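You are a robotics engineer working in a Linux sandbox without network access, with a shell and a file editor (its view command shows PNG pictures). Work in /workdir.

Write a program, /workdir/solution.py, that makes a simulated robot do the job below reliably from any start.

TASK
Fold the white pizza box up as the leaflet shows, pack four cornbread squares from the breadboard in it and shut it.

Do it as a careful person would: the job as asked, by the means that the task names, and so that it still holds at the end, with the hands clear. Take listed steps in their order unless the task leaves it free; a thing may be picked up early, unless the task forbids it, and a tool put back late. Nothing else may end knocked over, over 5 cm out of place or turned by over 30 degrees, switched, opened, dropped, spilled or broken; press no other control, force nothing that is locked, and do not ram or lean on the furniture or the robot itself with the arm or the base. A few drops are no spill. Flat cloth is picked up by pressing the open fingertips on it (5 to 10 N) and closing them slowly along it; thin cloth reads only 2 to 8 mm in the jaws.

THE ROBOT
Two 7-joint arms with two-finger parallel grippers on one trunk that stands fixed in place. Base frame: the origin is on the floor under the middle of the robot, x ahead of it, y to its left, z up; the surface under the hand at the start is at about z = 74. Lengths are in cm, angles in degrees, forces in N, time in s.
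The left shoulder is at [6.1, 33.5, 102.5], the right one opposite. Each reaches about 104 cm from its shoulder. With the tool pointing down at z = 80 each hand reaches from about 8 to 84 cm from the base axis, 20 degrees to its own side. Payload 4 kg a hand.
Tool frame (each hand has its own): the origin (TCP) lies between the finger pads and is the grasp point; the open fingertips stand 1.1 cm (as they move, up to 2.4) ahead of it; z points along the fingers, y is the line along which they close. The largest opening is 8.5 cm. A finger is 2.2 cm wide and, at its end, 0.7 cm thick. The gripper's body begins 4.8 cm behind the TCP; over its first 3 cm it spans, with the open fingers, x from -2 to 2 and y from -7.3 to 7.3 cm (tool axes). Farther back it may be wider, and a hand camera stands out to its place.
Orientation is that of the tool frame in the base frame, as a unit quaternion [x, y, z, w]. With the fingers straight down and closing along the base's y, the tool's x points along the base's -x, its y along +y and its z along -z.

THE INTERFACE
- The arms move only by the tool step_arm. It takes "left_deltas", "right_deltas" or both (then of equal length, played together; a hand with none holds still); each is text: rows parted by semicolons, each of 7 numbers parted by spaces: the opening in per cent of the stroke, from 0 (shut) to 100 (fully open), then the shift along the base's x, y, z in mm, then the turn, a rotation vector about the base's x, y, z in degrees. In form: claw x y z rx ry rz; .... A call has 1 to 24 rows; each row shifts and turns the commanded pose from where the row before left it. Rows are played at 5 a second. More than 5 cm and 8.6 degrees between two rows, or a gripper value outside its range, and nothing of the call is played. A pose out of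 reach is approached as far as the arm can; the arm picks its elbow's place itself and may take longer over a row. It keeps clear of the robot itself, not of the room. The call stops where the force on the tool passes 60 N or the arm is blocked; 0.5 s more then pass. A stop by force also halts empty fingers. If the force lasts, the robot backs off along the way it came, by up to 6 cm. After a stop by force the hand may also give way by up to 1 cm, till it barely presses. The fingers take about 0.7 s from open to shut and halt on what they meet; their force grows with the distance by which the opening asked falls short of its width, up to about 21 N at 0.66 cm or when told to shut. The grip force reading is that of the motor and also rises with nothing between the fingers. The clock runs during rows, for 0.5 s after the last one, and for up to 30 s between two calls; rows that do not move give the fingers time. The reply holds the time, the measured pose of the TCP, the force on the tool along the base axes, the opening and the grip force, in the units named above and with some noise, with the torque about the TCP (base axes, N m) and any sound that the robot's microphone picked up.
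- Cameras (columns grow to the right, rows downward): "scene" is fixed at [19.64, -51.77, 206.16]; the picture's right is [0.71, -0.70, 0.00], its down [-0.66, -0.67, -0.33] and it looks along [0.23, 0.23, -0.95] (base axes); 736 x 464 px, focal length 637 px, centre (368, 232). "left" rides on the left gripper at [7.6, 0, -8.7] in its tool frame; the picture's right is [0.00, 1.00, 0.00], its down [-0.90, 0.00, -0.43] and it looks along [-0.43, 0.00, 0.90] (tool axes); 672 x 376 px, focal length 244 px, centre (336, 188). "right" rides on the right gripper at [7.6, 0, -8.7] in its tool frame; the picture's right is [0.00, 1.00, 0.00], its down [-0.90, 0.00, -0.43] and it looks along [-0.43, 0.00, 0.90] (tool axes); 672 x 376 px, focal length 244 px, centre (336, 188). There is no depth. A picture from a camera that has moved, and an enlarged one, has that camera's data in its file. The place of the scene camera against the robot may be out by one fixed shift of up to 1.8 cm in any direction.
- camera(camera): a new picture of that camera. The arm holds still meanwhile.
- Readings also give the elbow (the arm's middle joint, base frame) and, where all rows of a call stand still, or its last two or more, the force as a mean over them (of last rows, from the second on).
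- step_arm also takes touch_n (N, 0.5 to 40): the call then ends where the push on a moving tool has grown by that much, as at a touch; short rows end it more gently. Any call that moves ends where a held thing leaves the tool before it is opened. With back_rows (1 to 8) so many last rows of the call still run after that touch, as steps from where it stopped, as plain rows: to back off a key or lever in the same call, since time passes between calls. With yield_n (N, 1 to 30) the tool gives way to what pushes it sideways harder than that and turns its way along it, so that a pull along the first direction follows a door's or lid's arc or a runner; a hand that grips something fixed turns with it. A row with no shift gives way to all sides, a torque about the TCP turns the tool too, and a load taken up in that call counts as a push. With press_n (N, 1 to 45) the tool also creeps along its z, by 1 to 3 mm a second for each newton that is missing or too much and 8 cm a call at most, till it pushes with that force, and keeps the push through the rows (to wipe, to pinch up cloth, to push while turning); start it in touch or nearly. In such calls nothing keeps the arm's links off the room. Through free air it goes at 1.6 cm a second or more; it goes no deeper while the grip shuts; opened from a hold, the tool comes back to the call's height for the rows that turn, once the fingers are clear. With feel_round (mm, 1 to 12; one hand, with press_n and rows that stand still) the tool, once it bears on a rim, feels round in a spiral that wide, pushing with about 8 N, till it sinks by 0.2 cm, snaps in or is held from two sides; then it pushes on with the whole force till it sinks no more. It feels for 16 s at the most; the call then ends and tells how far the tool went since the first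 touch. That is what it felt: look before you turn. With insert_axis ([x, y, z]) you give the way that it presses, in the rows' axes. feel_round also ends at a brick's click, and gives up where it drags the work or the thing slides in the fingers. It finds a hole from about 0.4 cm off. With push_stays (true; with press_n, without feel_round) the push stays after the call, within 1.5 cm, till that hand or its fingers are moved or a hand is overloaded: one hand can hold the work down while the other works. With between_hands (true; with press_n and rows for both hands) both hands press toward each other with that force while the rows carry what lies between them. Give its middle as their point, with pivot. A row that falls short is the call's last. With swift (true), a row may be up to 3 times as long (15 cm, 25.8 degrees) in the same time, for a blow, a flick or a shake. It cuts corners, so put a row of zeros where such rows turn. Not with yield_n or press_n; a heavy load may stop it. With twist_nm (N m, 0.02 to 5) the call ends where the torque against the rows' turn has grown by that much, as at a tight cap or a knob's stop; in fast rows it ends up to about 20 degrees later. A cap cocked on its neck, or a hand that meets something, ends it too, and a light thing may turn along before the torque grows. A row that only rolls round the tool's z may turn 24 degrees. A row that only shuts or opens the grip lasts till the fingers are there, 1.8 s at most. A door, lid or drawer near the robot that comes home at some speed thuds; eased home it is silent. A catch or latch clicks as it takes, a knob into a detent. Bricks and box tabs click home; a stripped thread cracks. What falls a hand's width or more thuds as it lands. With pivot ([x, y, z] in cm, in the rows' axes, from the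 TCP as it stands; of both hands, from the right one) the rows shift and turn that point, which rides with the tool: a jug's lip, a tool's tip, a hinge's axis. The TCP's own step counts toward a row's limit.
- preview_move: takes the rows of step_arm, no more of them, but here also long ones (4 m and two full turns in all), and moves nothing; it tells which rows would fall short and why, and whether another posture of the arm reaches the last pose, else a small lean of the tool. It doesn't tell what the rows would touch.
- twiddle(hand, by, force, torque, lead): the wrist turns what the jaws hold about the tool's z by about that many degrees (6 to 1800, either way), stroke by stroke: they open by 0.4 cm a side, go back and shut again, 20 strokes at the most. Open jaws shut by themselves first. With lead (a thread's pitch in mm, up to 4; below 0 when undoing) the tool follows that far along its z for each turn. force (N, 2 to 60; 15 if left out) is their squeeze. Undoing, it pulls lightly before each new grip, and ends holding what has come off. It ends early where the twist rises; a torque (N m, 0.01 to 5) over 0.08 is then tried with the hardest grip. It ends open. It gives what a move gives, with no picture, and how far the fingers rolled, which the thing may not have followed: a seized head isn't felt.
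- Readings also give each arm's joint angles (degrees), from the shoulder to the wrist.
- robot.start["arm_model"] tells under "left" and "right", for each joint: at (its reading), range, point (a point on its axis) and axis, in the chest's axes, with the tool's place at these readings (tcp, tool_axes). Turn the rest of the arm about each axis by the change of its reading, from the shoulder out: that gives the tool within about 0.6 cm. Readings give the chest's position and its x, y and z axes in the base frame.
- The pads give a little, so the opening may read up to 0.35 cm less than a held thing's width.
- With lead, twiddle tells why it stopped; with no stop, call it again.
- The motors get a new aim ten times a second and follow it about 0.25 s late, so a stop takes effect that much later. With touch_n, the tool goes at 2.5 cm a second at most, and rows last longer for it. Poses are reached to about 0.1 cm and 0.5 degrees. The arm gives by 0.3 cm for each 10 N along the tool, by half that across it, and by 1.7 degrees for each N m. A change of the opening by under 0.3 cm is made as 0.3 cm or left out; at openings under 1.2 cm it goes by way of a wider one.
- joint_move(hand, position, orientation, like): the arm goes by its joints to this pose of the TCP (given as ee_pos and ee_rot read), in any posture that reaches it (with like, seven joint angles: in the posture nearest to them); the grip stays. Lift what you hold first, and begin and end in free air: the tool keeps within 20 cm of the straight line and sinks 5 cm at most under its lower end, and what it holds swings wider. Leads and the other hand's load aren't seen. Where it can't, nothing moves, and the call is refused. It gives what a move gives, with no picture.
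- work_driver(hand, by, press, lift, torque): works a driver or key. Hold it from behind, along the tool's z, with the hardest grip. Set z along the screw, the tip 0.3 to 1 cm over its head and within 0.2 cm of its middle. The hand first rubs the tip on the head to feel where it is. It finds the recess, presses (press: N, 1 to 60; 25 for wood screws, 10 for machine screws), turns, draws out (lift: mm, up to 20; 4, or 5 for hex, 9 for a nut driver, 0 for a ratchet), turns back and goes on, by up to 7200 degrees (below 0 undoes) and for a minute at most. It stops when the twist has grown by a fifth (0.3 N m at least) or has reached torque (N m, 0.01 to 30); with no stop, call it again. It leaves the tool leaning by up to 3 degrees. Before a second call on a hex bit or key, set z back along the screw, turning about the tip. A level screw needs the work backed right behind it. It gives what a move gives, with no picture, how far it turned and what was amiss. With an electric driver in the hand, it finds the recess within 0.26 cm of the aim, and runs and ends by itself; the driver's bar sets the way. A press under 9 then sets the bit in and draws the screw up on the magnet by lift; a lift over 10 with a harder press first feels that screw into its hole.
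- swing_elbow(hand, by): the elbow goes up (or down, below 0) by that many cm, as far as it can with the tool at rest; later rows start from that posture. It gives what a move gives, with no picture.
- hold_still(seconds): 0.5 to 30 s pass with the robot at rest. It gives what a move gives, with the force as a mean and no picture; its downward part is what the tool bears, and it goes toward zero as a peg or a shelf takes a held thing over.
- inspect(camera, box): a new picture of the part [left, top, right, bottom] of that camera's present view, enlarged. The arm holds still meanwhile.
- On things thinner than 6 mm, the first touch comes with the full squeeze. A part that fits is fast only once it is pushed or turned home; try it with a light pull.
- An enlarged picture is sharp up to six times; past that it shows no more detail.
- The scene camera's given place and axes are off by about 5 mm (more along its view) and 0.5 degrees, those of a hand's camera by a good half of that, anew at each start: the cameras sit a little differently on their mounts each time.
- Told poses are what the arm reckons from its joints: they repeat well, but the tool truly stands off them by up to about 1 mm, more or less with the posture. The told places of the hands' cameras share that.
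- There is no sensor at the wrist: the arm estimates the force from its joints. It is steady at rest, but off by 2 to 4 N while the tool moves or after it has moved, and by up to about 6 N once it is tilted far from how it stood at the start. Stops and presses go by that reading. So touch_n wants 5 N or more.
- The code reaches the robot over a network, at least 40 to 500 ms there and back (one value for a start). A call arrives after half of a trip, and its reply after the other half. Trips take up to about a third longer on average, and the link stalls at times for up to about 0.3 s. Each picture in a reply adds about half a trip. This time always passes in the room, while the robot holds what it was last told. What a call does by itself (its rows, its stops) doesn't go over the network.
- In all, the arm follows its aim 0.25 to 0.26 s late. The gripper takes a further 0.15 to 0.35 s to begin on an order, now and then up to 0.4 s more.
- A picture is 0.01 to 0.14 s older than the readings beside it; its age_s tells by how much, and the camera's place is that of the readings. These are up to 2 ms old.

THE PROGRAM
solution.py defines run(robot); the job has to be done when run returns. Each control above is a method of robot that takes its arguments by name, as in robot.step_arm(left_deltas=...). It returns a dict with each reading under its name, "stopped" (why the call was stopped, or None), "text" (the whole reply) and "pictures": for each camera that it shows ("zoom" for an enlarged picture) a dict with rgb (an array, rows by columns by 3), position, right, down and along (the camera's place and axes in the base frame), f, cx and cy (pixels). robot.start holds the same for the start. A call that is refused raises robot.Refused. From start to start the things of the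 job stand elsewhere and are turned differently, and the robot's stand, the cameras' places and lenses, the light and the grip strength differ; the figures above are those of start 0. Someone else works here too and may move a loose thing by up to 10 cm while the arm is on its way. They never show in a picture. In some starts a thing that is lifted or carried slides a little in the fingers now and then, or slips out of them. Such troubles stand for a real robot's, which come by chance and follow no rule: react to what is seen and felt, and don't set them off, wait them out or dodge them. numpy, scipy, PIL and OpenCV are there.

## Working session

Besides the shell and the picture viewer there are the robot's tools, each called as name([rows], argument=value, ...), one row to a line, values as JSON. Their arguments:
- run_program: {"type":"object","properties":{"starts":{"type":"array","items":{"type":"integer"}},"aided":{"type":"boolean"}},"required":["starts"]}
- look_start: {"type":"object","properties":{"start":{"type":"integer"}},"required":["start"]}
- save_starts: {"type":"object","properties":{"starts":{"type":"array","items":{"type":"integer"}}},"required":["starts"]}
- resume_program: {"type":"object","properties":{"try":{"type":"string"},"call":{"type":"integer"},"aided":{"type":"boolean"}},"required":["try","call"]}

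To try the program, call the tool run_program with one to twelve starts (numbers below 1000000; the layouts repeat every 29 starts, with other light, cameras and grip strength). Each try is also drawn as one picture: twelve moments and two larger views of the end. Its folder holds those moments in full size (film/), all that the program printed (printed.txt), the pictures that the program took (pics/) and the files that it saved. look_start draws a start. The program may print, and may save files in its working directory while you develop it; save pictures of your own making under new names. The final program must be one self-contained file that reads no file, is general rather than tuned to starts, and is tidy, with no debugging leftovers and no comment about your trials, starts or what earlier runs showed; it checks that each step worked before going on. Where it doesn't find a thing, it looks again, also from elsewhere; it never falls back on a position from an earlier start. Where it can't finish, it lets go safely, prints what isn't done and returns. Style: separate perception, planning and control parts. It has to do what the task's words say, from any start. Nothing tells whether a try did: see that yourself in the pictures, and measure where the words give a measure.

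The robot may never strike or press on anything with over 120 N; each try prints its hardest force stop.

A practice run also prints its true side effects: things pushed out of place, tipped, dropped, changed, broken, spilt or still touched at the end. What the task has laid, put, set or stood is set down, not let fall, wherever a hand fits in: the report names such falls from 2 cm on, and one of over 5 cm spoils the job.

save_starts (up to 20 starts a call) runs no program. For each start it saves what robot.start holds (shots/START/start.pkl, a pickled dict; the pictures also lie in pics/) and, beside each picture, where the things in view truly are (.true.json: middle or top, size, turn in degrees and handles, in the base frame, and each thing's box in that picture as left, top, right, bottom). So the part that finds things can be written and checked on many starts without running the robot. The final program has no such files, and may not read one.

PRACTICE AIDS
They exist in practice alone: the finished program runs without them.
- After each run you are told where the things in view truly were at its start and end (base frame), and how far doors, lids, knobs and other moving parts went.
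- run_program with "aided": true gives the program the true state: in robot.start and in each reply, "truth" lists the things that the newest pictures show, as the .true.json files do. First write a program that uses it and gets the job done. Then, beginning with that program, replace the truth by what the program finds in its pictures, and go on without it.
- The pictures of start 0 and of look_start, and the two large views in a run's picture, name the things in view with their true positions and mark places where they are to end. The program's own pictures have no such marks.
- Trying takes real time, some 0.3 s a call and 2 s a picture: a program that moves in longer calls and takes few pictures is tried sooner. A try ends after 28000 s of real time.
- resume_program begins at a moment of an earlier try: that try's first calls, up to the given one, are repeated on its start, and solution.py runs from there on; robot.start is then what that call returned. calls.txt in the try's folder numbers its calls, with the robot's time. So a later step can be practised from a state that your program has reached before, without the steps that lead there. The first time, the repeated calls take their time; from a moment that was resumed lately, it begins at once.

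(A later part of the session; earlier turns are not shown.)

```bash
cd /workdir; cat src/c_plan.py
```

```text
# ======================================================================================
# Planning: hand poses are (position of the TCP, orientation, opening in cm)
# ======================================================================================
HANDS = ("left", "right")
OTHER = {"left": "right", "right": "left"}
SHOULDER = {"left": vec(6.1, 33.5, 102.5), "right": vec(6.1, -33.5, 102.5)}
WRIST = 31.0                 # from the TCP back to the wrist joint
REACH = (26.0, 72.5)         # from shoulder to wrist
MOST_ROLL = 150.0
CAMERA = vec(7.6, 0, -8.7)
STROKE, PAD = 8.5, 0.6
SPRING = 22.0                # N cm with which a crease resists
GIVE = vec(0.082, 0.05)      # cm per N by which an upright hand gives sideways and upward
HAND_BALLS = np.array([      # x, y, z, radius in the tool frame
    (0, 0, 1.3, 1.1), (0, 0, -1, 1.8), (0, 2.4, -3.5, 2.0), (0, -2.4, -3.5, 2.0), (0, 4.3, -6, 2.3),
    (0, -4.3, -6, 2.3), (0, 0, -7, 3.3), (0, 0, -11, 4.2), (-3.6, 0, -10.2, 2.3), (8, 0, -10, 2.4),
    (6.5, 2.6, -14.5, 3.0), (6.5, -2.6, -14.5, 3.0), (0, 0, -17, 4.8), (0, 0, -24, 5.0), (0, 0, -31, 6.0)])


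# ---- poses and what the arms can do ----------------------------------------------------
def tip_length(opening):
    """How far the fingertips stand ahead of the TCP."""
    return np.interp(opening, [0, 2, 3.5, 5.1, 6.5, 7.5, 8.5], [2.4, 2.38, 2.27, 2.05, 1.75, 1.45, 1.1])


def leaning(x, toward=None, angle=0.0):
    """Fingers down with the camera toward x; the hand then leans by angle."""
    R = axes(-UP, x)
    return turn(np.cross(UP, toward), angle) @ R if angle else R


def tips_at(point, R, opening=0.0, x=0.0, y=0.0):
    """The pose that puts the place (x, y) of the plane of the fingertips on the point."""
    return point - R @ vec(x, y, tip_length(opening)), R, opening


def tip(pose, x=0.0, y=0.0):
    return pose[0] + pose[1] @ vec(x, y, tip_length(pose[2]))


def shifted(pose, by):
    return pose[0] + by, pose[1], pose[2]


def raised(pose, by):
    return shifted(pose, by * UP)


def backed(pose, by):
    return shifted(pose, -by * pose[1][:, 2])


def opened(pose, opening):
    return pose[0], pose[1], opening


def swing_and_twist(R):
    axis = np.cross(-UP, R[:, 2])
    size = np.linalg.norm(axis)
    swing = axis / size * np.degrees(np.arctan2(size, -R[2, 2])) if size > 1e-6 else np.zeros(3)
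    return swing, azimuth(rotation(-swing) @ R[:, 0])


def wrist_offset(hand, pose):
    return pose[0] - WRIST * pose[1][:, 2] - SHOULDER[hand]


def wrist_roll(hand, pose):
    """About the angle of the last joint: 0 with the camera away from the shoulder."""
    return wrap(swing_and_twist(pose[1])[1] - azimuth(wrist_offset(hand, pose)))


def most_roll(hand, poses):
    return max(abs(wrist_roll(hand, pose)) for pose in poses)


def span_margin(spans):
    return np.minimum(spans - REACH[0], REACH[1] - spans)


def reach_margin(hand, poses):
    return span_margin(np.linalg.norm([wrist_offset(hand, pose) for pose in poses], axis=1)).min()


def balls(poses):
    return np.vstack([np.column_stack([pose[0] + HAND_BALLS[:, :3] @ pose[1].T, HAND_BALLS[:, 3]]) for pose in poses])


def gap(some, others):
    """The least distance between two sets of balls, or of balls and points."""
    distances = np.linalg.norm(some[:, None, :3] - others[:, :3], axis=2)
    return (distances - some[:, 3:] - others[:, 3:].sum(axis=1)).min(initial=np.inf)


def room_gap(room, some):
    return (room.clearance(some[..., :3]) - some[..., 3]).min(axis=-1)


def route(hand, start, roll, goal, height):
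    """Up to the height, across with the wrist kept in range, and down to the goal."""
    ends = [raised(pose, max(0, height - pose[0][2])) for pose in (start, goal)]
    (swing0, twist0), (swing1, twist1) = (swing_and_twist(pose[1]) for pose in ends)
    wrist0, wrist1 = (wrist_offset(hand, pose) for pose in ends)
    twist0 = azimuth(wrist0) + roll + wrap(wrist_roll(hand, ends[0]) - roll)
    twist1 = azimuth(wrist1) + wrist_roll(hand, ends[1])
    swept = abs(twist1 - twist0) + np.linalg.norm(swing1 - swing0)
    count = int(np.ceil(max(np.linalg.norm(ends[1][0] - ends[0][0]) / 4.2, swept / 8, 1)))
    path = [ends[0]]
    for u in np.linspace(0, 1, count + 1)[1:]:
        R = rotation(swing0 + u * (swing1 - swing0)) @ axes(-UP, heading(twist0 + u * (twist1 - twist0)))
        wrist = wrist0 + u * (wrist1 - wrist0)
        least = min(34.0, (1 - u) * np.hypot(*wrist0[:2]) + u * np.hypot(*wrist1[:2]))
        wrist[:2] *= max(1.0, least / np.hypot(*wrist[:2]))
        position = SHOULDER[hand] + wrist + WRIST * R[:, 2]
        position[2] = (1 - u) * ends[0][0][2] + u * ends[1][0][2]
        path.append((position, R, goal[2]))
    return path + [goal]


def rest_pose(hand):
    return vec(38, 22 if hand == "left" else -50, 102), leaning(EX), 0.0


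def view_pose(hand, target, up, height, opening=0.0):
    """The camera above the target, or as nearly so as the arm reaches, with up at the picture's top."""
    inward = unit((SHOULDER[hand] - target) * (1, 1, 0))
    for short in range(0, 60, 3):
        eye = target + height * UP + short * inward
        R = axes(target - eye, up) @ turn(EY, 9)
        pose = eye - R @ CAMERA, R, opening
        if np.linalg.norm(wrist_offset(hand, pose)) < REACH[1] - 2:
            break
    return pose


def holding_pose(box, x, y, toward, angle):
    """Shut fingertips on the flat card at (x, y), the hand leaning with its camera on top."""
    return tips_at(box.point(x, y, CARD), leaning(-toward, toward, angle), x=-0.9)


def base_hold(box, hand):
    side = -1 if hand == "left" else 1
    return holding_pose(box, 0, 3 * side, side * box.R @ EY, 35)


# ---- creases -----------------------------------------------------------------------------
LENGTH = {"side": WALL, "wing": TUCK, "flap": TUCK, "top": 5.22, "front": 4.92, "back": 4.89}


def along_panel(angle, radius, outside=0.0):
    """From a crease, radius along a panel at this angle and then toward its outer face."""
    return radius * vec(*cos_sin(angle)) + outside * vec(*cos_sin(angle - 90))


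def on_panel(angle, radius, outside=CARD / 2):
    return vec(0, CARD / 2) + along_panel(angle, radius, outside)


class Crease:
    """A crease that lies flat on the table, seen in section: u runs outward, z upward."""

    def __init__(self, box, panel, along=0.0, flip=1):
        _, middle, out, _ = PANELS[panel]
        self.panel, self.out = panel, box.R @ out
        self.axis = flip * np.cross(UP, self.out)
        self.origin = box.point(*middle) + along * np.cross(UP, self.out)
        self.length = LENGTH[panel if isinstance(panel, str) else panel[0]]

    @classmethod
    def for_hand(cls, hand, box, panel, along=0.0):
        """With the hand the way round that rolls its wrist less."""
        return min((cls(box, panel, along, flip) for flip in (1, -1)), key=lambda crease: most_roll(hand, [crease.push(5, 0)]))

    def tips(self, u, z, lean=0.0, opening=0.0, inward=0.0):
        """Fingertips at (u, z), the hand leaning outward; inward picks a place across the tips."""
        R = leaning(self.axis, self.out, lean)
        return tips_at(self.origin + u * self.out + z * UP, R, opening, y=-inward * np.sign(R[:, 1] @ self.out))

    def push(self, u, z, lean=0.0):
        """The inner edge of the shut fingertips at (u, z)."""
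        return self.tips(u, z, lean, inward=PAD)

    def straddle(self, outer, lean, opening, squeeze=0.0):
        """Open fingers with the outer one's tip at the given place."""
        return opened(self.tips(*outer, lean, opening, inward=-opening / 2), max(0.0, opening - squeeze))

    def on_edge(self, angle, thrust, spring, lean=0.0):
        """A finger that bears on the free edge with the thrust and carries it against its spring."""
        return self.push(*(on_panel(angle, self.length, 0.1) - GIVE * along_panel(angle, thrust, spring)), lean)

    def stroke(self, angle, thrust, part=1.0):
        """Like on_edge, with the forces that keep the finger from slipping at this angle."""
        spring = SPRING / self.length * min(1.0, angle / 26)
        if angle > 90:
            thrust = min(thrust, spring / np.tan(np.radians(angle - 90)))
        return self.on_edge(angle, part * thrust, part * spring, np.interp(angle, [87, 130], [0, 12]))

    def sweep(self, angle, part=1.0):
        """A finger that comes from under the raised panel and pushes on its outer face."""
        if angle <= 90:
            place = vec(on_panel(angle, self.length)[0] + 0.65,
                        np.interp(cos_sin(angle)[1], [0.42, 1], [0.3, self.length - 1.25]))
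        else:
            place = on_panel(angle, self.length - 0.9) + np.interp(angle, [90, 125], [1, 0]) * vec(0.65, -0.5)
        spring = part * SPRING / self.length * np.clip((angle - 25) / 20, 0, 1)
        return self.push(*(place - GIVE * along_panel(angle, 0, spring)), np.interp(angle, [87, 130], [0, 12]))

    def outline(self, top):
        """A few poses that stand for the whole of folding the panel to this angle."""
        start = self.push(self.length + 1.5, 0)
        return [start, raised(start, 10)] + [self.stroke(angle, 0, 0) for angle in np.linspace(60, top, 4)]


def rest_angle(top):
    """Where card comes to rest that has been held bent to this angle."""
    return 0.657 * (top - 12.5)


def plan_fold(box, room, panels, tops):
    """How the right hand folds one of these panels while the left holds the blank: (crease, hold, top)."""
    rims = box.rims()
    standing = rims[rims[:, 2] > TABLE_Z + 1]
    options = []
    for panel, along in itertools.product(panels, (-3, 0, 3)):
        _, middle, out, _ = PANELS[panel]
        holds = []
        for back, aside, swing, angle in itertools.product((7, 9, 11), (-3, 0, 3), range(-60, 61, 10), (30, 38, 46)):
            spot = vec(*middle, 0) - back * out + (along + aside) * np.cross(UP, out)
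            hold = holding_pose(box, *spot[:2], heading(azimuth(SHOULDER["left"] - box.point(*spot)) + swing), angle)
            parts, margin = balls([hold]), reach_margin("left", [hold, raised(hold, 8)])
            if margin > 0.5:
                cost = 0.3 * abs(aside) + 0.06 * angle + 0.1 * back + 0.01 * abs(swing)
                holds.append((min(margin, 3) + min(gap(parts, standing), room_gap(room, parts), 1) * 3 - cost, hold, parts))
        for flip, top in itertools.product((1, -1), tops):
            crease = Crease(box, panel, along, flip)
            work = crease.outline(top)
            parts, margin = balls(work), reach_margin("right", work)
            if holds and margin > 0.5 and most_roll("right", work) < MOST_ROLL:
                score, hold = max(((score + 2 * min(gap(parts, held), 3), hold) for score, hold, held in holds),
                                  key=lambda option: option[0])
                score += min(margin, 3) + 2 * min(room_gap(room, parts), 1.5) + 0.04 * top - 0.1 * abs(along)
                options.append((score, crease, hold, top))
    if not options:
        raise Trouble("the hands can't both reach the box")
    return max(options, key=lambda option: option[0])[1:]


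class Ear:
    """Poses of a hand that takes an ear from above and turns it about its upright crease."""
    TOP = 142

    def __init__(self, hand, box, ear):
        self.box, self.ear = box, ear
        holder = balls([base_hold(box, OTHER[hand])])

        def cost(flip):
            self.flip = flip
            poses = self.outline()
            return most_roll(hand, poses) - 30 * min(gap(balls(poses), holder), 2)

        self.flip = min((1, -1), key=cost)

    def pose(self, angle, height=2.7, opening=0.0, wall=90.0):
        _, sx, sy = self.ear
        R, t = self.box.folded({("side", sx): wall, self.ear: angle}).frame(self.ear)
        return tips_at(R @ vec(sx * (SIDE_X + height), sy * (EAR_Y + 3.6), CARD / 2) + t, R @ axes(-sx * EX, self.flip * EY), opening)

    def outline(self):
        return [self.pose(angle) for angle in np.linspace(0, self.TOP, 5)] + [self.pose(0, 8)]


class Front:
    """Poses of the left hand that roll the front wall, its top and the inner wall over the ears."""

    def __init__(self, box):
        self.box = box
        self.middle, self.aside = (Crease.for_hand("left", box, "front", along) for along in (0, -4.5))

    @staticmethod
    def inner_point(wall, bend, radius, outside=0.0):
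        """A place on the inner wall when it is bent by this much against the front wall."""
        top = np.interp(bend, [60, 110, 143, 155, 165, 172, 180], [0, 10, 12, 36, 56, 70, 90])
        return on_panel(wall, LENGTH["front"], 0) + along_panel(wall + top, 0.64) + along_panel(wall + bend, radius, outside)

    def grip(self, wall, bend, radius=2.2, opening=0.0):
        return self.middle.tips(*self.inner_point(wall, bend, radius), 90 - wall - bend, opening)

    def scoop(self):
        """The open hand gets one finger under the front wall and sets it upright."""
        under = [self.aside.straddle(place, 50, STROKE) for place in ((8, 6), (7, 2), (3.9, 2))]
        up = [self.aside.straddle(on_panel(wall, 4.3), np.interp(wall, [50, 84], [55, 70]) if wall > 50 else 50 + (wall - 30) / 4, STROKE)
              for wall in np.linspace(30, 84, 10)]
        return under + up + [self.aside.straddle(on_panel(84, 4.3), 70, opening) for opening in np.linspace(8.1, 4.9, 9)]

    def roll(self):
        """The other finger then turns the inner wall down, till both pinch the double wall."""
        path = []
        for bend in range(45, 181, 5):
            wall = np.interp(bend, [45, 90, 130, 165], [84, 85, 88, 91])
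            inner = self.inner_point(wall, bend, np.interp(bend, [80, 180], [3.8, 3.3]), CARD / 2)
            outer = on_panel(wall, np.interp(bend, [45, 90, 120, 145, 180], [4.3, 3.8, 2.7, 1.9, 1.7]))
            across, sag = inner - outer, vec(0, np.interp(bend, [60, 100, 130, 160], [0, 0.3, 0.2, 0]))
            path += [self.aside.straddle(outer - sag, max(0, azimuth(across * (-1, 1))), np.linalg.norm(across),
                                         np.interp(bend, [60, 100], [0, 0.2]))] * 2
        return path

    def top(self):
        """The right fingertips on the top of the double wall."""
        R = leaning(-self.box.R @ EY, self.box.R @ EX, 28)
        return tips_at(self.box.point(7, 0.5 - BASE_Y, 5.55), R, y=-PAD * np.sign(R[2, 1]))

    def cage(self, opening):
        """The left fingers on both sides of the double wall, out of the lid's way."""
        side = self.box.R @ EX
        return tips_at(self.box.point(4.8, 0.32 - BASE_Y, 4.2), leaning(-side, side, 40), opening)


class Lid:
    """Poses for the lid; its angle is that of the back wall and of its own crease together."""
    SPAN, LENGTH = 7.5, FLAP_Y - LID_Y

    def __init__(self, box):
        self.box, self.crease = box, Crease.for_hand("right", box, "back")
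        self.out = self.crease.out

    @staticmethod
    def point(angle, radius, outside=0.0, wall=90.0):
        return on_panel(min(angle, wall), LENGTH["back"], 0) + along_panel(angle, radius, outside)

    def flap_point(self, angle, flap, radius, outside=0.0, wall=90.0):
        return self.point(angle, self.LENGTH, 0, wall) + along_panel(angle + flap, radius, outside)

    def by_flap(self, angle, flap, radius=2.4, opening=0.0):
        place = self.flap_point(angle, flap, radius, wall=min(0.9 * angle, 89))
        return self.crease.tips(*place, 90 - angle - flap, opening)

    def astride(self, angle):
        """One finger of the open right hand on the lid; near the end the other backs the back wall."""
        if angle >= 146:
            behind = vec(0.25, 3.8)
            place = min((self.point(angle, radius, CARD / 2) for radius in np.arange(4, 9, 0.05)),
                        key=lambda place: abs(np.linalg.norm(place - behind) - self.SPAN))
            lean = azimuth((place - behind) * (-1, 1))
        else:
            place = self.point(angle, np.interp(angle, [40, 70, 100, 146], [16, 14.5, 11, 6.15]), CARD / 2)
            lean = np.interp(angle, [40, 90, 146], [60, 50, 42])
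        return self.crease.tips(*place, lean, self.SPAN, inward=self.SPAN / 2 + np.interp(angle, [100, 140], [0.6, 0]))

    def finger(self, u, z):
        """The edge of the left fingertips, from the front, at this place of the back crease's section."""
        return tips_at(self.box.point(0, BASE_Y + u, z), leaning(-self.out, -self.out, 10), x=-1.1)

    def tucking(self, angle, flap):
        return self.finger(*self.flap_point(angle, flap, 3.0, CARD / 2))


# ---- squares -----------------------------------------------------------------------------
SLOTS = ((-3.4, 3.5), (3.4, 3.5), (-3.4, -3.0), (3.4, -3.0))


def square_grip(foot, ahead, tilt, opening):
    return tips_at(foot + 1.3 * UP + 0.85 * np.tan(np.radians(tilt)) * ahead, leaning(ahead, -ahead, tilt), opening)


def plan_transfer(square, others, box, slot):
    """How the left hand takes a square and sets it down in the box: (grip, place, its width)."""
    rims = box.rims()
    obstacles = np.vstack([rims[rims[:, 2] > TABLE_Z + 1]] + [other.solids()[0] for other in others])
    options = []
    for quarter, tilt in itertools.product(range(4), range(10, 23 if slot[1] < 0 else 39, 4)):
        width = square.size[1 - quarter % 2]
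        grip = square_grip(square.foot, heading(square.yaw + 90 * quarter), tilt, width)
        place = square_grip(box.point(*slot, CARD + 0.1), box.R @ EY, tilt, width)
        margin = reach_margin("left", [grip, raised(grip, 7), place, raised(place, 7)])
        fingers = vec(*[(*tip(grip, y=side * (width / 2 + 1.3)), 0.7) for side in (1, -1)])
        room = gap(np.vstack([fingers, balls([grip])[4:]]), obstacles)
        if margin > 0.5 and most_roll("left", [grip]) < MOST_ROLL:
            score = min(margin, 3) + 3 * min(room, 0.7) - 0.06 * tilt - 3 * width - 0.005 * most_roll("left", [grip])
            options.append((score, grip, place, width))
    return max(options, key=lambda option: option[0])[1:] if options else None


def free_slot(box, packed):
    """A place in the box for the next square, as near to one of the usual four as there is room."""
    taken = [box.R.T @ (square.foot - box.centre) for square in packed]
    places = [(np.hypot(x - slot[0], y - slot[1]) + 0.1 * index, (x, y))
              for index, slot in enumerate(SLOTS)
              for x in slot[0] + np.arange(-3, 3.1, 0.25) for y in slot[1] + np.arange(-3, 3.1, 0.25)
              if abs(x) < 4.2 and -4.3 < y < 5.4
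              and all(abs(x - other[0]) > 6.2 or abs(y - other[1]) > 5.7 for other in taken)]
    return min(places)[1] if places else None


# ---- where on the table the box is worked on -----------------------------------------------
def wall_work(box):
    front, toward = Front(box), heading(azimuth(SHOULDER["left"] - box.centre))
    right = [base_hold(box, "right"), front.top()]
    left = [holding_pose(box, 0, 0, toward, 38), base_hold(box, "left"), front.grip(0, 66), front.grip(58, 62)]
    left += Crease.for_hand("left", box, "top").outline(90) + front.scoop()[::3] + front.roll()[::18]
    for sx in (1, -1):
        right += Ear("right", box, ("ear", sx, 1)).outline()
        left += Ear("left", box, ("ear", sx, -1)).outline()
        if box.folds.get(("side", sx), 0) < 80:
            right += Crease.for_hand("right", box, ("side", sx)).outline(150)
    return {"left": left, "right": right}


def lid_work(box):
    lid, toward = Lid(box), heading(azimuth(SHOULDER["left"] - box.point(0, 22)))
    right = [lid.by_flap(angle, 45) for angle in (0, 50, 105)] + [lid.astride(angle) for angle in (30, 171)]
    for panel, top in ((("wing", 1), 159), (("wing", -1), 159), ("flap", 84)):
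        right += Crease.for_hand("right", box, panel).outline(top)
    left = [raised(holding_pose(box, 0, 22, toward, 42), 8), Front(box).cage(0), lid.tucking(149, 40)]
    left += [raised(square_grip(box.point(*slot), box.R @ EY, 14, 5), 7) for slot in SLOTS]
    return {"left": left, "right": right}


def carried(points, places):
    """Points given in the box's frame, in the room for each of the places (x, y, yaw)."""
    c, s = (value[..., None] for value in cos_sin(places[..., 2]))
    x, y, z = points[:, :3].T
    return np.stack([places[..., :1] + c * x - s * y, places[..., 1:2] + s * x + c * y, TABLE_Z + z + 0 * c], axis=-1)


def shortfall(value, wanted):
    return np.maximum(0, wanted - value) ** 2


def plan_place(box, room, work):
    """Where both hands have the most room and reach for the work; None if the box is well placed."""
    usual = box.moved(48, -20, 180)
    places = vec(*itertools.product(range(40, 57), range(-36, -5), range(150, 211, 5)), (*box.centre[:2], box.yaw))

    def everywhere(points):
        return carried((points[:, :3] - usual.centre) @ usual.R, places)

    cost = 0.004 * ((places[:, 0] - 48) ** 2 + (places[:, 1] + 20) ** 2 + wrap(places[:, 2] - 180) ** 2)
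    cost += 3 * shortfall(room.clearance(everywhere(usual.rims()[::2])).min(axis=1), 1.5)
    for hand, poses in work(usual).items():
        parts = balls(poses)
        parts = parts[parts[:, 2] - parts[:, 3] < TABLE_Z + 14]
        wrists = everywhere(vec(*[SHOULDER[hand] + wrist_offset(hand, pose) for pose in poses]))
        cost += 2 * shortfall(span_margin(np.linalg.norm(wrists - SHOULDER[hand], axis=2)).min(axis=1), 2.5)
        cost += shortfall((room.clearance(everywhere(parts)) - parts[:, 3]).min(axis=1), 1.5)
        cost += 2 * shortfall(everywhere(vec(*map(tip, poses)))[..., 0].min(axis=1), NEAREST_X)
    return None if cost[-1] < cost.min() + 1.5 else box.moved(*places[cost.argmin()])


def plan_slide(box, goal, room):
    """How the right hand slides the box to the goal by a raised side: (crease, path of the grip)."""
    turned = wrap(goal.yaw - box.yaw)
    u = np.linspace(0, 1, int(max(np.linalg.norm(goal.centre - box.centre) / 1.5, abs(turned) / 4, 6)) + 1)[:, None]
    bows = vec(*itertools.product(range(-12, 13, 3), range(-12, 13, 3), (-0.9, -0.45, 0, 0.45, 0.9)))[:, None]
    places = (vec(*box.centre[:2], box.yaw) + u * vec(*(goal.centre - box.centre)[:2], turned)
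              + u * (1 - u) * bows * (4, 4, turned))

    def everywhere(points):
        return carried((points[:, :3] - box.centre) @ box.R, places)

    rims = everywhere(box.rims()[::2])
    cost = 0.01 * np.abs(bows[:, 0]) @ (1, 1, 5) + shortfall(room.clearance(rims).min(axis=2), 1.5).mean(axis=1) * 10
    cost += shortfall(rims[..., 0].min(axis=(1, 2)), 17) + shortfall(places[..., 0].min(axis=1), NEAREST_X + 9)
    options = []
    for sx, flip in itertools.product((1, -1), repeat=2):
        if box.folds.get(("side", sx), 0) > 55:
            crease = Crease(box, ("side", sx), 0, flip)
            grip = crease.tips(0, 2.4)
            wrists = everywhere(vec(SHOULDER["right"] + wrist_offset("right", grip)))[:, :, 0] - SHOULDER["right"]
            bearing = np.degrees(np.arctan2(wrists[..., 1], wrists[..., 0]))
            roll = np.abs(wrist_roll("right", grip) + places[..., 2] - box.yaw - bearing + bearing[:, :1]).max(axis=1)
            parts = balls([grip])
            total = (cost + shortfall(span_margin(np.linalg.norm(wrists, axis=2)).min(axis=1), 2) + 0.002 * roll
                     + shortfall(roll, MOST_ROLL) + shortfall((room.clearance(everywhere(parts)) - parts[:, 3]).min(axis=(1, 2)), 0.5))
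            path = [Crease(box.moved(*place), ("side", sx), 0, flip).tips(0, 2.4) for place in places[total.argmin()]]
            options.append((total.min(), crease, path))
    return min(options, key=lambda option: option[0])[1:]
```

```bash
cd /workdir; cat src/d_ctrl.py; cat dev/j1.py
```

```text
# ======================================================================================
# Control
# ======================================================================================
class Trouble(Exception):
    """A step did not go as it should."""


class Arms:
    """Plays paths of poses on the robot and keeps track of what it was last told."""

    def __init__(self, robot):
        self.robot, self.reading = robot, robot.start
        self.aim = {hand: self.pose(hand) for hand in HANDS}
        self.clicks = 0

    def pose(self, hand):
        return (vec(*self.reading[hand + "_ee_pos"]),
                Rotation.from_quat(self.reading[hand + "_ee_rot"]).as_matrix(),
                float(np.clip(self.reading[hand + "_grip_width"], 0, STROKE)))

    def force(self, hand):
        return vec(*self.reading[hand + "_ft_force"])

    def call(self, name, **arguments):
        reply = getattr(self.robot, name)(**arguments)
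        if "left_ee_pos" in reply:
            self.reading = reply
        return reply

    @staticmethod
    def row(start, end):
        numbers = (100 * end[2] / STROKE, *(10 * (end[0] - start[0])), *rotation_vector(end[1] @ start[1].T))
        return " ".join("%.4f" % number for number in numbers)

    def rows(self, start, path):
        return "; ".join(self.row(a, b) for a, b in zip([start] + path, path))

    def move(self, hand, path, step=3.0, loose=False, **options):
        """Follows the path in rows of at most step cm; tells whether it got to its end.

        With loose, it goes on when a panel that lay between the fingers slides out of them.
        """
        fine, last = [], self.aim[hand]
        for pose in path:
            shift, spin = pose[0] - last[0], rotation_vector(pose[1] @ last[1].T)
            count = int(np.ceil(max(np.linalg.norm(shift) / step, np.linalg.norm(spin) / 8.3, 1) - 1e-6))
            fine += [(last[0] + u * shift, Rotation.from_rotvec(np.radians(u * spin)).as_matrix() @ last[1], pose[2])
                     for u in np.linspace(0, 1, count + 1)[1:]]
            last = pose
        for first in range(0, len(fine), 24):
            part = fine[first:first + 24]
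            reply = self.call("step_arm", **{hand + "_deltas": self.rows(self.aim[hand], part)}, **options)
            self.aim[hand] = part[-1]
            self.clicks += "click" in reply["text"]
            short = "out of reach" in reply["text"]
            if reply["stopped"] or short:
                self.aim[hand] = opened(self.pose(hand), part[-1][2])
                slid = re.search(r"row (\d+).*held thing left", reply["text"])
                if loose and slid:
                    self.restore(OTHER[hand])
                    return self.move(hand, fine[min(first + int(slid[1]), len(fine) - 1):], step, loose, **options)
                if short or "touch_n" not in options:
                    raise Trouble("the %s hand was stopped (%s)" % (hand, reply["stopped"] or "out of reach"))
                return False
        return True

    def restore(self, hand):
        """A stop also drops what the other hand was pressing with; this takes it up again."""
        goal, self.aim[hand] = self.aim[hand], opened(self.pose(hand), self.aim[hand][2])
        self.move(hand, [goal], step=0.5)

    def grip(self, hand, opening):
        self.move(hand, [opened(self.aim[hand], opening)])

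    def route(self, hand, goal, height=87.0):
        roll = self.reading[hand + "_joint angles"][6] * (-1 if hand == "left" else 1)
        return route(hand, self.aim[hand], roll, goal, height)

    def travel(self, hand, goal, height=87.0):
        self.move(hand, self.route(hand, goal, height), step=4.6)

    def rest(self, hand):
        self.travel(hand, rest_pose(hand))


VERB=[]
def tip(pose): return pose[0]+pose[1][:,2]*tip_length(pose[2])
def shifted(pose,by): return pose[0]+by,pose[1],pose[2]
def press(a,hand,hold,force,bias=vec(0,0,0)):
    a.travel(hand,raised(hold,2.5)); a.move(hand,[raised(hold,0.5)],step=1)
    zero=a.force(hand); z=hold[1][:,2]; C=0.11*np.eye(3)-0.05*np.outer(z,z)
    aim=hold
    for part in (0.3,0.65,1,1):
        want=part*(force*UP-bias); got=a.force(hand)-zero if part>0.3 else 0
        off=aim[0]-hold[0]-C@(want-got); aim=shifted(hold,off*min(1,3.2/np.linalg.norm(off))); a.move(hand,[aim],step=0.4)
        VERB and print('   press',np.round(a.force(hand)-zero).tolist(),np.round(tip(a.pose(hand))-tip(hold),2).tolist(),np.round(aim[0]-hold[0],2).tolist())
    log(a,'held',hand)
def unpress(a,hand):
    here=opened(a.pose(hand),0)
    a.move(hand,[raised(here,0.1),raised(here,0.6)],step=0.4); a.move(hand,[raised(here,8)])
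def find_edge(a,hand,c,preload):
    L=c.length
    a.travel(hand,c.push(L+1.5,2.5)); a.move(hand,[c.push(L+1.5,0.6)],step=2)
    u=L-preload; a.move(hand,[c.push(L+1.5,-0.25),c.push(u,-0.25)],step=0.25)
    for _ in range(3):
        log(a,'edge',hand); bent=(tip(a.pose(hand))-tip(a.aim[hand]))@c.out
        if bent>preload-0.15: break
        u-=preload-bent+0.1; a.move(hand,[c.push(u,-0.25)],step=0.25)
    print('   shift %.2f bent %.2f'%(u+bent-L,bent)); c.origin=c.origin+np.clip(u+bent-L,-0.8,0.8)*c.out
    return bent/GIVE[0]
def edge_lift(a,hand,c,top,preload=1.4):
    L=c.length; P=find_edge(a,hand,c,preload)
    a.move(hand,[c.on_edge(t,P,min(4.4,t/6)) for t in np.arange(0,top+1,3)]); log(a,'lifted',hand)
    a.move(hand,[c.on_edge(top-35*u,P*(1-u),4.4*(1-u)) for u in np.linspace(0,1,8)]+[c.push(L+1,L+2)],step=1); log(a,'released')
def one_stroke(a,hand,c,top,preload=1.25,hold=6):
    P=find_edge(a,hand,c,preload); ts=np.linspace(0,top,int(top/3)+1)
    for lo,hi in ((-1,88),(88,106),(106,130),(130,200)):
        a.move(hand,[c.stroke(t,P) for t in ts if lo<t<=hi]); log(a,'stroke %d'%hi,hand)
    a.call('hold_still',seconds=hold); log(a,'held',hand); rest=0.657*(top-12.5)
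    a.move(hand,[c.stroke(top+(rest+6-top)*u,P,0.6*(1-u)) for u in np.linspace(0,1,12)]); log(a,'back',hand)
    a.move(hand,[shifted(a.aim[hand],c.out*0.3+UP*0.8),shifted(a.aim[hand],c.out*0.5+UP*4)],step=1); log(a,'released')
def raise_panel(a,B,panel,L,places,far_x,top):
    o=lift_options(B,panel,L,places,far_x,top)[0]; print(o[1:3],o[5]); c,hold=o[3:5]
    a.rest('right'); press(a,'left',hold,27,8.5*c.out)
    (edge_lift if top<90 else one_stroke)(a,'right',c,top); a.rest('right'); unpress(a,'left'); a.rest('left')
def wall_crease(hand,B,sx,along,angles):
    cs=[Crease(B,('side',sx),WALL,along,f) for f in (1,-1)]
    return min(cs,key=lambda c:max(abs(wrist_roll(hand,c.grip(t,2,0))) for t in angles))
def take_wall(a,hand,c,r=2.3):
    a.travel(hand,c.tips(1.6,7,0,6.5)); a.move(hand,[c.tips(1.6,1.5,0,6.5)],step=1.5)
    a.move(hand,[c.tips(u,1.5,0,w) for u,w in zip(np.linspace(1.6,0,9),np.linspace(6.5,0,9))]+[c.tips(0,1.5,0,0)]*2); log(a,'pinched',hand)
    a.grip(hand,1.3); a.move(hand,[c.grip(90,r,1.3)]); a.grip(hand,0); log(a,'regrip',hand)
def carry(a,hand,A,Z):
    p,R,g=a.aim[hand]; lp=A.R.T@(p-A.centre); lR=A.R.T@R
    n=int(np.ceil(max(np.linalg.norm(Z.centre-A.centre)/1.5,abs(wrap(Z.yaw-A.yaw))/4,1))); pts=[]
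    for u in np.linspace(0,1,n+1)[1:]:
        K=Box(*(A.centre+(Z.centre-A.centre)*u)[:2],A.yaw+wrap(Z.yaw-A.yaw)*u); pts.append((K.point(*lp),K.R@lR,g))
    a.move(hand,pts); log(a,'carried',hand)
def overfold(a,hand,c,top,r=2.3):
    a.move(hand,[c.grip(t,r,0) for t in np.linspace(90,top,9)]); a.call('hold_still',seconds=6); log(a,'over',hand)
    a.move(hand,[c.grip(t,r,0) for t in np.linspace(top,85,9)]); a.grip(hand,2.5); a.move(hand,[c.grip(85,8,2.5)],step=1.5); log(a,'free')
def ear_pose(B,sx,sy,angle,z,opening,flip,wall=90,r=3.6):
    R,t=B.folded({('side',sx):wall,('ear',sx,sy):angle}).frame(('ear',sx,sy))
    return tips_at(R@vec(sx*(SIDE_X+z),sy*(EAR_Y+r),CARD/2)+t,R@axes(-sx*EX,flip*EY),opening)
def fold_ear(a,hand,B,sx,sy,top=142):
    flip=min((1,-1),key=lambda f:abs(wrist_roll(hand,ear_pose(B,sx,sy,top/2,3,0,f))))
    E=lambda angle,z,w,wall=90: ear_pose(B,sx,sy,angle,z,w,flip,wall)
    a.travel(hand,E(0,7,3.5,84)); a.move(hand,[E(0,2.7,3.5,84)],step=1.5); a.grip(hand,0); log(a,'ear grip',hand)
    a.move(hand,[E(0,2.7,0)]+[E(t,2.7,0) for t in np.linspace(0,top,19)]); a.call('hold_still',seconds=6); log(a,'ear over',hand)
    a.move(hand,[E(t,2.7,0) for t in np.linspace(top,top-56,8)]); a.grip(hand,2.5); a.move(hand,[E(top-56,8,2.5)],step=1.5); log(a,'ear free')
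def base_hold(B,hand):
    s=-1 if hand=='left' else 1
    return holding_pose(B,0,3*s,B.R@EY*s,35)

def front_crease(B,along=0,hand='left'):
    return min((Crease(B,'front',10.14,along,f) for f in (1,-1)),key=lambda c:abs(wrist_roll(hand,c.push(5,0))))
def front_a(a,B,top=87,hand='left'):
    c=min((Crease(B,'top',5.22,0,f) for f in (1,-1)),key=lambda c:abs(wrist_roll(hand,c.push(5,0))))
    P=find_edge(a,hand,c,1.5); L=c.length
    pts=[c.on_edge(t,np.interp(t,[6,18,60,90],[P,21,20,20]),min(3.5,t/9)) for t in np.arange(0,top+1,3)]
    for k in range(0,len(pts),10): a.move(hand,pts[k:k+10]); log(a,'lifting %d'%(3*k+27),hand)
    a.call('hold_still',seconds=3); log(a,'held',hand)
    a.move(hand,[c.on_edge(top-35*u,18*(1-u),3.5*(1-u)) for u in np.linspace(0,1,8)]+[c.push(L+1.5,L+2)],step=1); log(a,'released')
def roll_point(wall,bend,r,side=0.15):
    d=lambda t: vec(*cos_sin(t))
    top=np.interp(bend,[60,110,143,155,165,172,180],[0,10,12,36,56,70,90])
    return vec(0,0.15)+4.92*d(wall)+0.64*d(wall+top)+r*d(wall+bend)+side*d(wall+bend-90)
def front_b(a,c,top=58,hand='left'):
    G=lambda wall,bend,r=2.2,w=0: c.tips(*roll_point(wall,bend,r,0),90-wall-bend,w)
    a.travel(hand,G(0,66,6.5,4.6)); a.move(hand,[G(0,66,2.2,4.6)],step=1.5)
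    a.move(hand,[G(0,66,2.2,w) for w in np.linspace(4.2,0,7)]+[G(0,66)]*2); log(a,'pinched',hand)
    a.move(hand,[G(0,b,1.75) for b in np.linspace(66,110,8)]); a.call('hold_still',seconds=3); log(a,'bent',hand,'right')
    a.move(hand,[G(t,b) for t,b in zip(np.linspace(0,top,12),np.interp(np.linspace(0,1,12),[0,0.6,1],[110,70,62]))]); a.call('hold_still',seconds=5); log(a,'raised',hand)
    a.move(hand,[G(t,62) for t in np.linspace(top,35,5)]); a.grip(hand,3); a.move(hand,[G(35,62,6.5,3)],step=1.5); log(a,'free')
def straddle(c,O,lean,w,squeeze=0):
    p,R,_=c.tips(*O,lean,w,inward=-w/2); return p,R,max(0,w-squeeze)
def wall_point(wall,r):
    cc,s=cos_sin(wall); return vec(r*cc+0.15*s,0.15+r*s-0.15*cc)
def front_c(a,c,hand='left'):
    a.travel(hand,straddle(c,(8,6),50,8.5),92); a.move(hand,[straddle(c,(7,2.0),50,8.5),straddle(c,(3.9,2.0),50,8.5)],step=1); log(a,'under',hand)
    a.move(hand,[straddle(c,wall_point(t,4.3),np.interp(t,[30,50,84],[50,55,70]),8.5) for t in np.linspace(30,84,10)]); log(a,'up',hand)
    O=wall_point(84,4.3)
    a.move(hand,[straddle(c,O,70,w) for w in np.linspace(8.1,4.9,9)]); log(a,'closed',hand)
    pts=[]; bends=np.arange(45,181,5)
    for bend in bends:
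        wall=np.interp(bend,[45,90,130,165],[84,85,88,91])
        I=roll_point(wall,bend,np.interp(bend,[80,180],[3.8,3.3])); O=wall_point(wall,np.interp(bend,[45,90,120,145,180],[4.3,3.8,2.7,1.9,1.7]))
        d=I-O; pts.append(straddle(c,O-vec(0,np.interp(bend,[60,100,130,160],[0,0.3,0.2,0])),max(0,azimuth(vec(-d[0],d[1]))),np.linalg.norm(d),np.interp(bend,[60,100],[0,0.2])))
    for k in range(0,len(pts),4): a.move(hand,[p for p in pts[k:k+4] for _ in (0,1)],loose=True); log(a,'roll %d (%.2f)'%(bends[k+3],pts[k+3][2]),hand,'right')
    a.move(hand,[opened(a.aim[hand],0.5)]*3,loose=True); log(a,'squeezed',hand)
def top_pose(B,x=7.0):
    R=leaning(-B.R@EY,B.R@EX,28)
    return tips_at(B.point(x,-BASE_Y+0.5,5.55),R,y=0.6*np.sign(R[2,1]*-1))
def press_top(a,B):
    unpress(a,'right'); resync(a,'right'); P=top_pose(B); print('gap',hand_gap(P,a.aim['left']),wrist_roll('right',P),reach_margin('right',[P]))
    a.travel('right',raised(P,2.5)); a.move('right',[raised(P,0.3)],step=1); log(a,'above','left','right'); n=a.clicks
    for d in np.arange(0.5,3.1,0.5):
        a.move('right',[raised(P,-d)],step=0.25,loose=True); log(a,'press %.1f'%d,'left','right')
        if a.clicks>n or a.force('right')[2]>42: break
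    a.move('right',[P,raised(P,5)],step=0.7); log(a,'off','left')
    a.grip('left',3); a.move('left',[raised(a.aim['left'],7)],step=1.5,loose=True); log(a,'free')
def resync(a,hand): a.aim[hand]=opened(a.pose(hand),a.aim[hand][2])
def lid_point(back,lid,s,side=0.0):
    d=lambda t: vec(*cos_sin(t))
    return vec(0,0.15)+4.89*d(back)+s*d(back+lid)+side*d(back+lid-90)
def back_crease(B,along=0,hand='right'):
    return min((Crease(B,'back',22.2,along,f) for f in (1,-1)),key=lambda c:abs(wrist_roll(hand,c.push(15,0))))
def raise_lid(a,B,top=88,flap=100,hand='right'):
    c=back_crease(B)
    G=lambda back,fl,r=2.2,w=0: c.tips(*(lid_point(back,0,17.33)+r*vec(*cos_sin(back+fl))),90-back-fl,w)
    a.travel(hand,G(0,flap,6.5,4)); a.move(hand,[G(0,flap,2.2,4)],step=1.5); a.move(hand,[G(0,flap,2.2,w) for w in (3,2,1,0,0)]); log(a,'flap gripped',hand)
    F=lambda t: np.interp(t,[0,45,90],[flap,60,45])
    print('gap',hand_gap(G(top,F(top)),a.aim['left']))
    for ts in np.array_split(np.linspace(0,top,24),3): a.move(hand,[G(t,F(t)) for t in ts]); log(a,'lid %d'%ts[-1],hand)
    a.call('hold_still',seconds=6); log(a,'held',hand)
    a.move(hand,[G(t,f) for t,f in zip(np.linspace(top,50,10),np.linspace(F(top),flap-15,10))]); a.grip(hand,3); log(a,'opened',hand)
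    a.move(hand,[G(50,flap-15,7,3)],step=1.5,loose=True); log(a,'free')
def lid_push(c,total,s=14.5):
    back=min(total,90); lean=np.interp(total,[40,90,135],[65,30,0])
    return c.tips(*lid_point(back,total-back,s,0.15),lean,inward=PAD)
def shut_lid(a,B,hand='right'):
    c=back_crease(B); P=lid_push(c,38)
    a.travel(hand,shifted(P,-7*P[1][:,2]),100); a.move(hand,[P],step=1.5); log(a,'behind',hand)
    for lo,hi in ((38,90),(90,125),(125,140),(140,160),(160,170),(170,176),(176,181),(181,184)):
        if lo==125: unpress(a,'left'); a.rest('left')
        a.move(hand,[lid_push(c,t) for t in np.linspace(lo,hi,int((hi-lo)/2.5)+2)[1:]]); log(a,'lid %d'%hi,hand)
    a.call('hold_still',seconds=6); log(a,'held',hand)
    a.move(hand,[lid_push(c,t) for t in (180,177,174)],step=0.5); log(a,'eased',hand)
    a.move(hand,[raised(a.aim[hand],10)],step=1); log(a,'off',hand)
```

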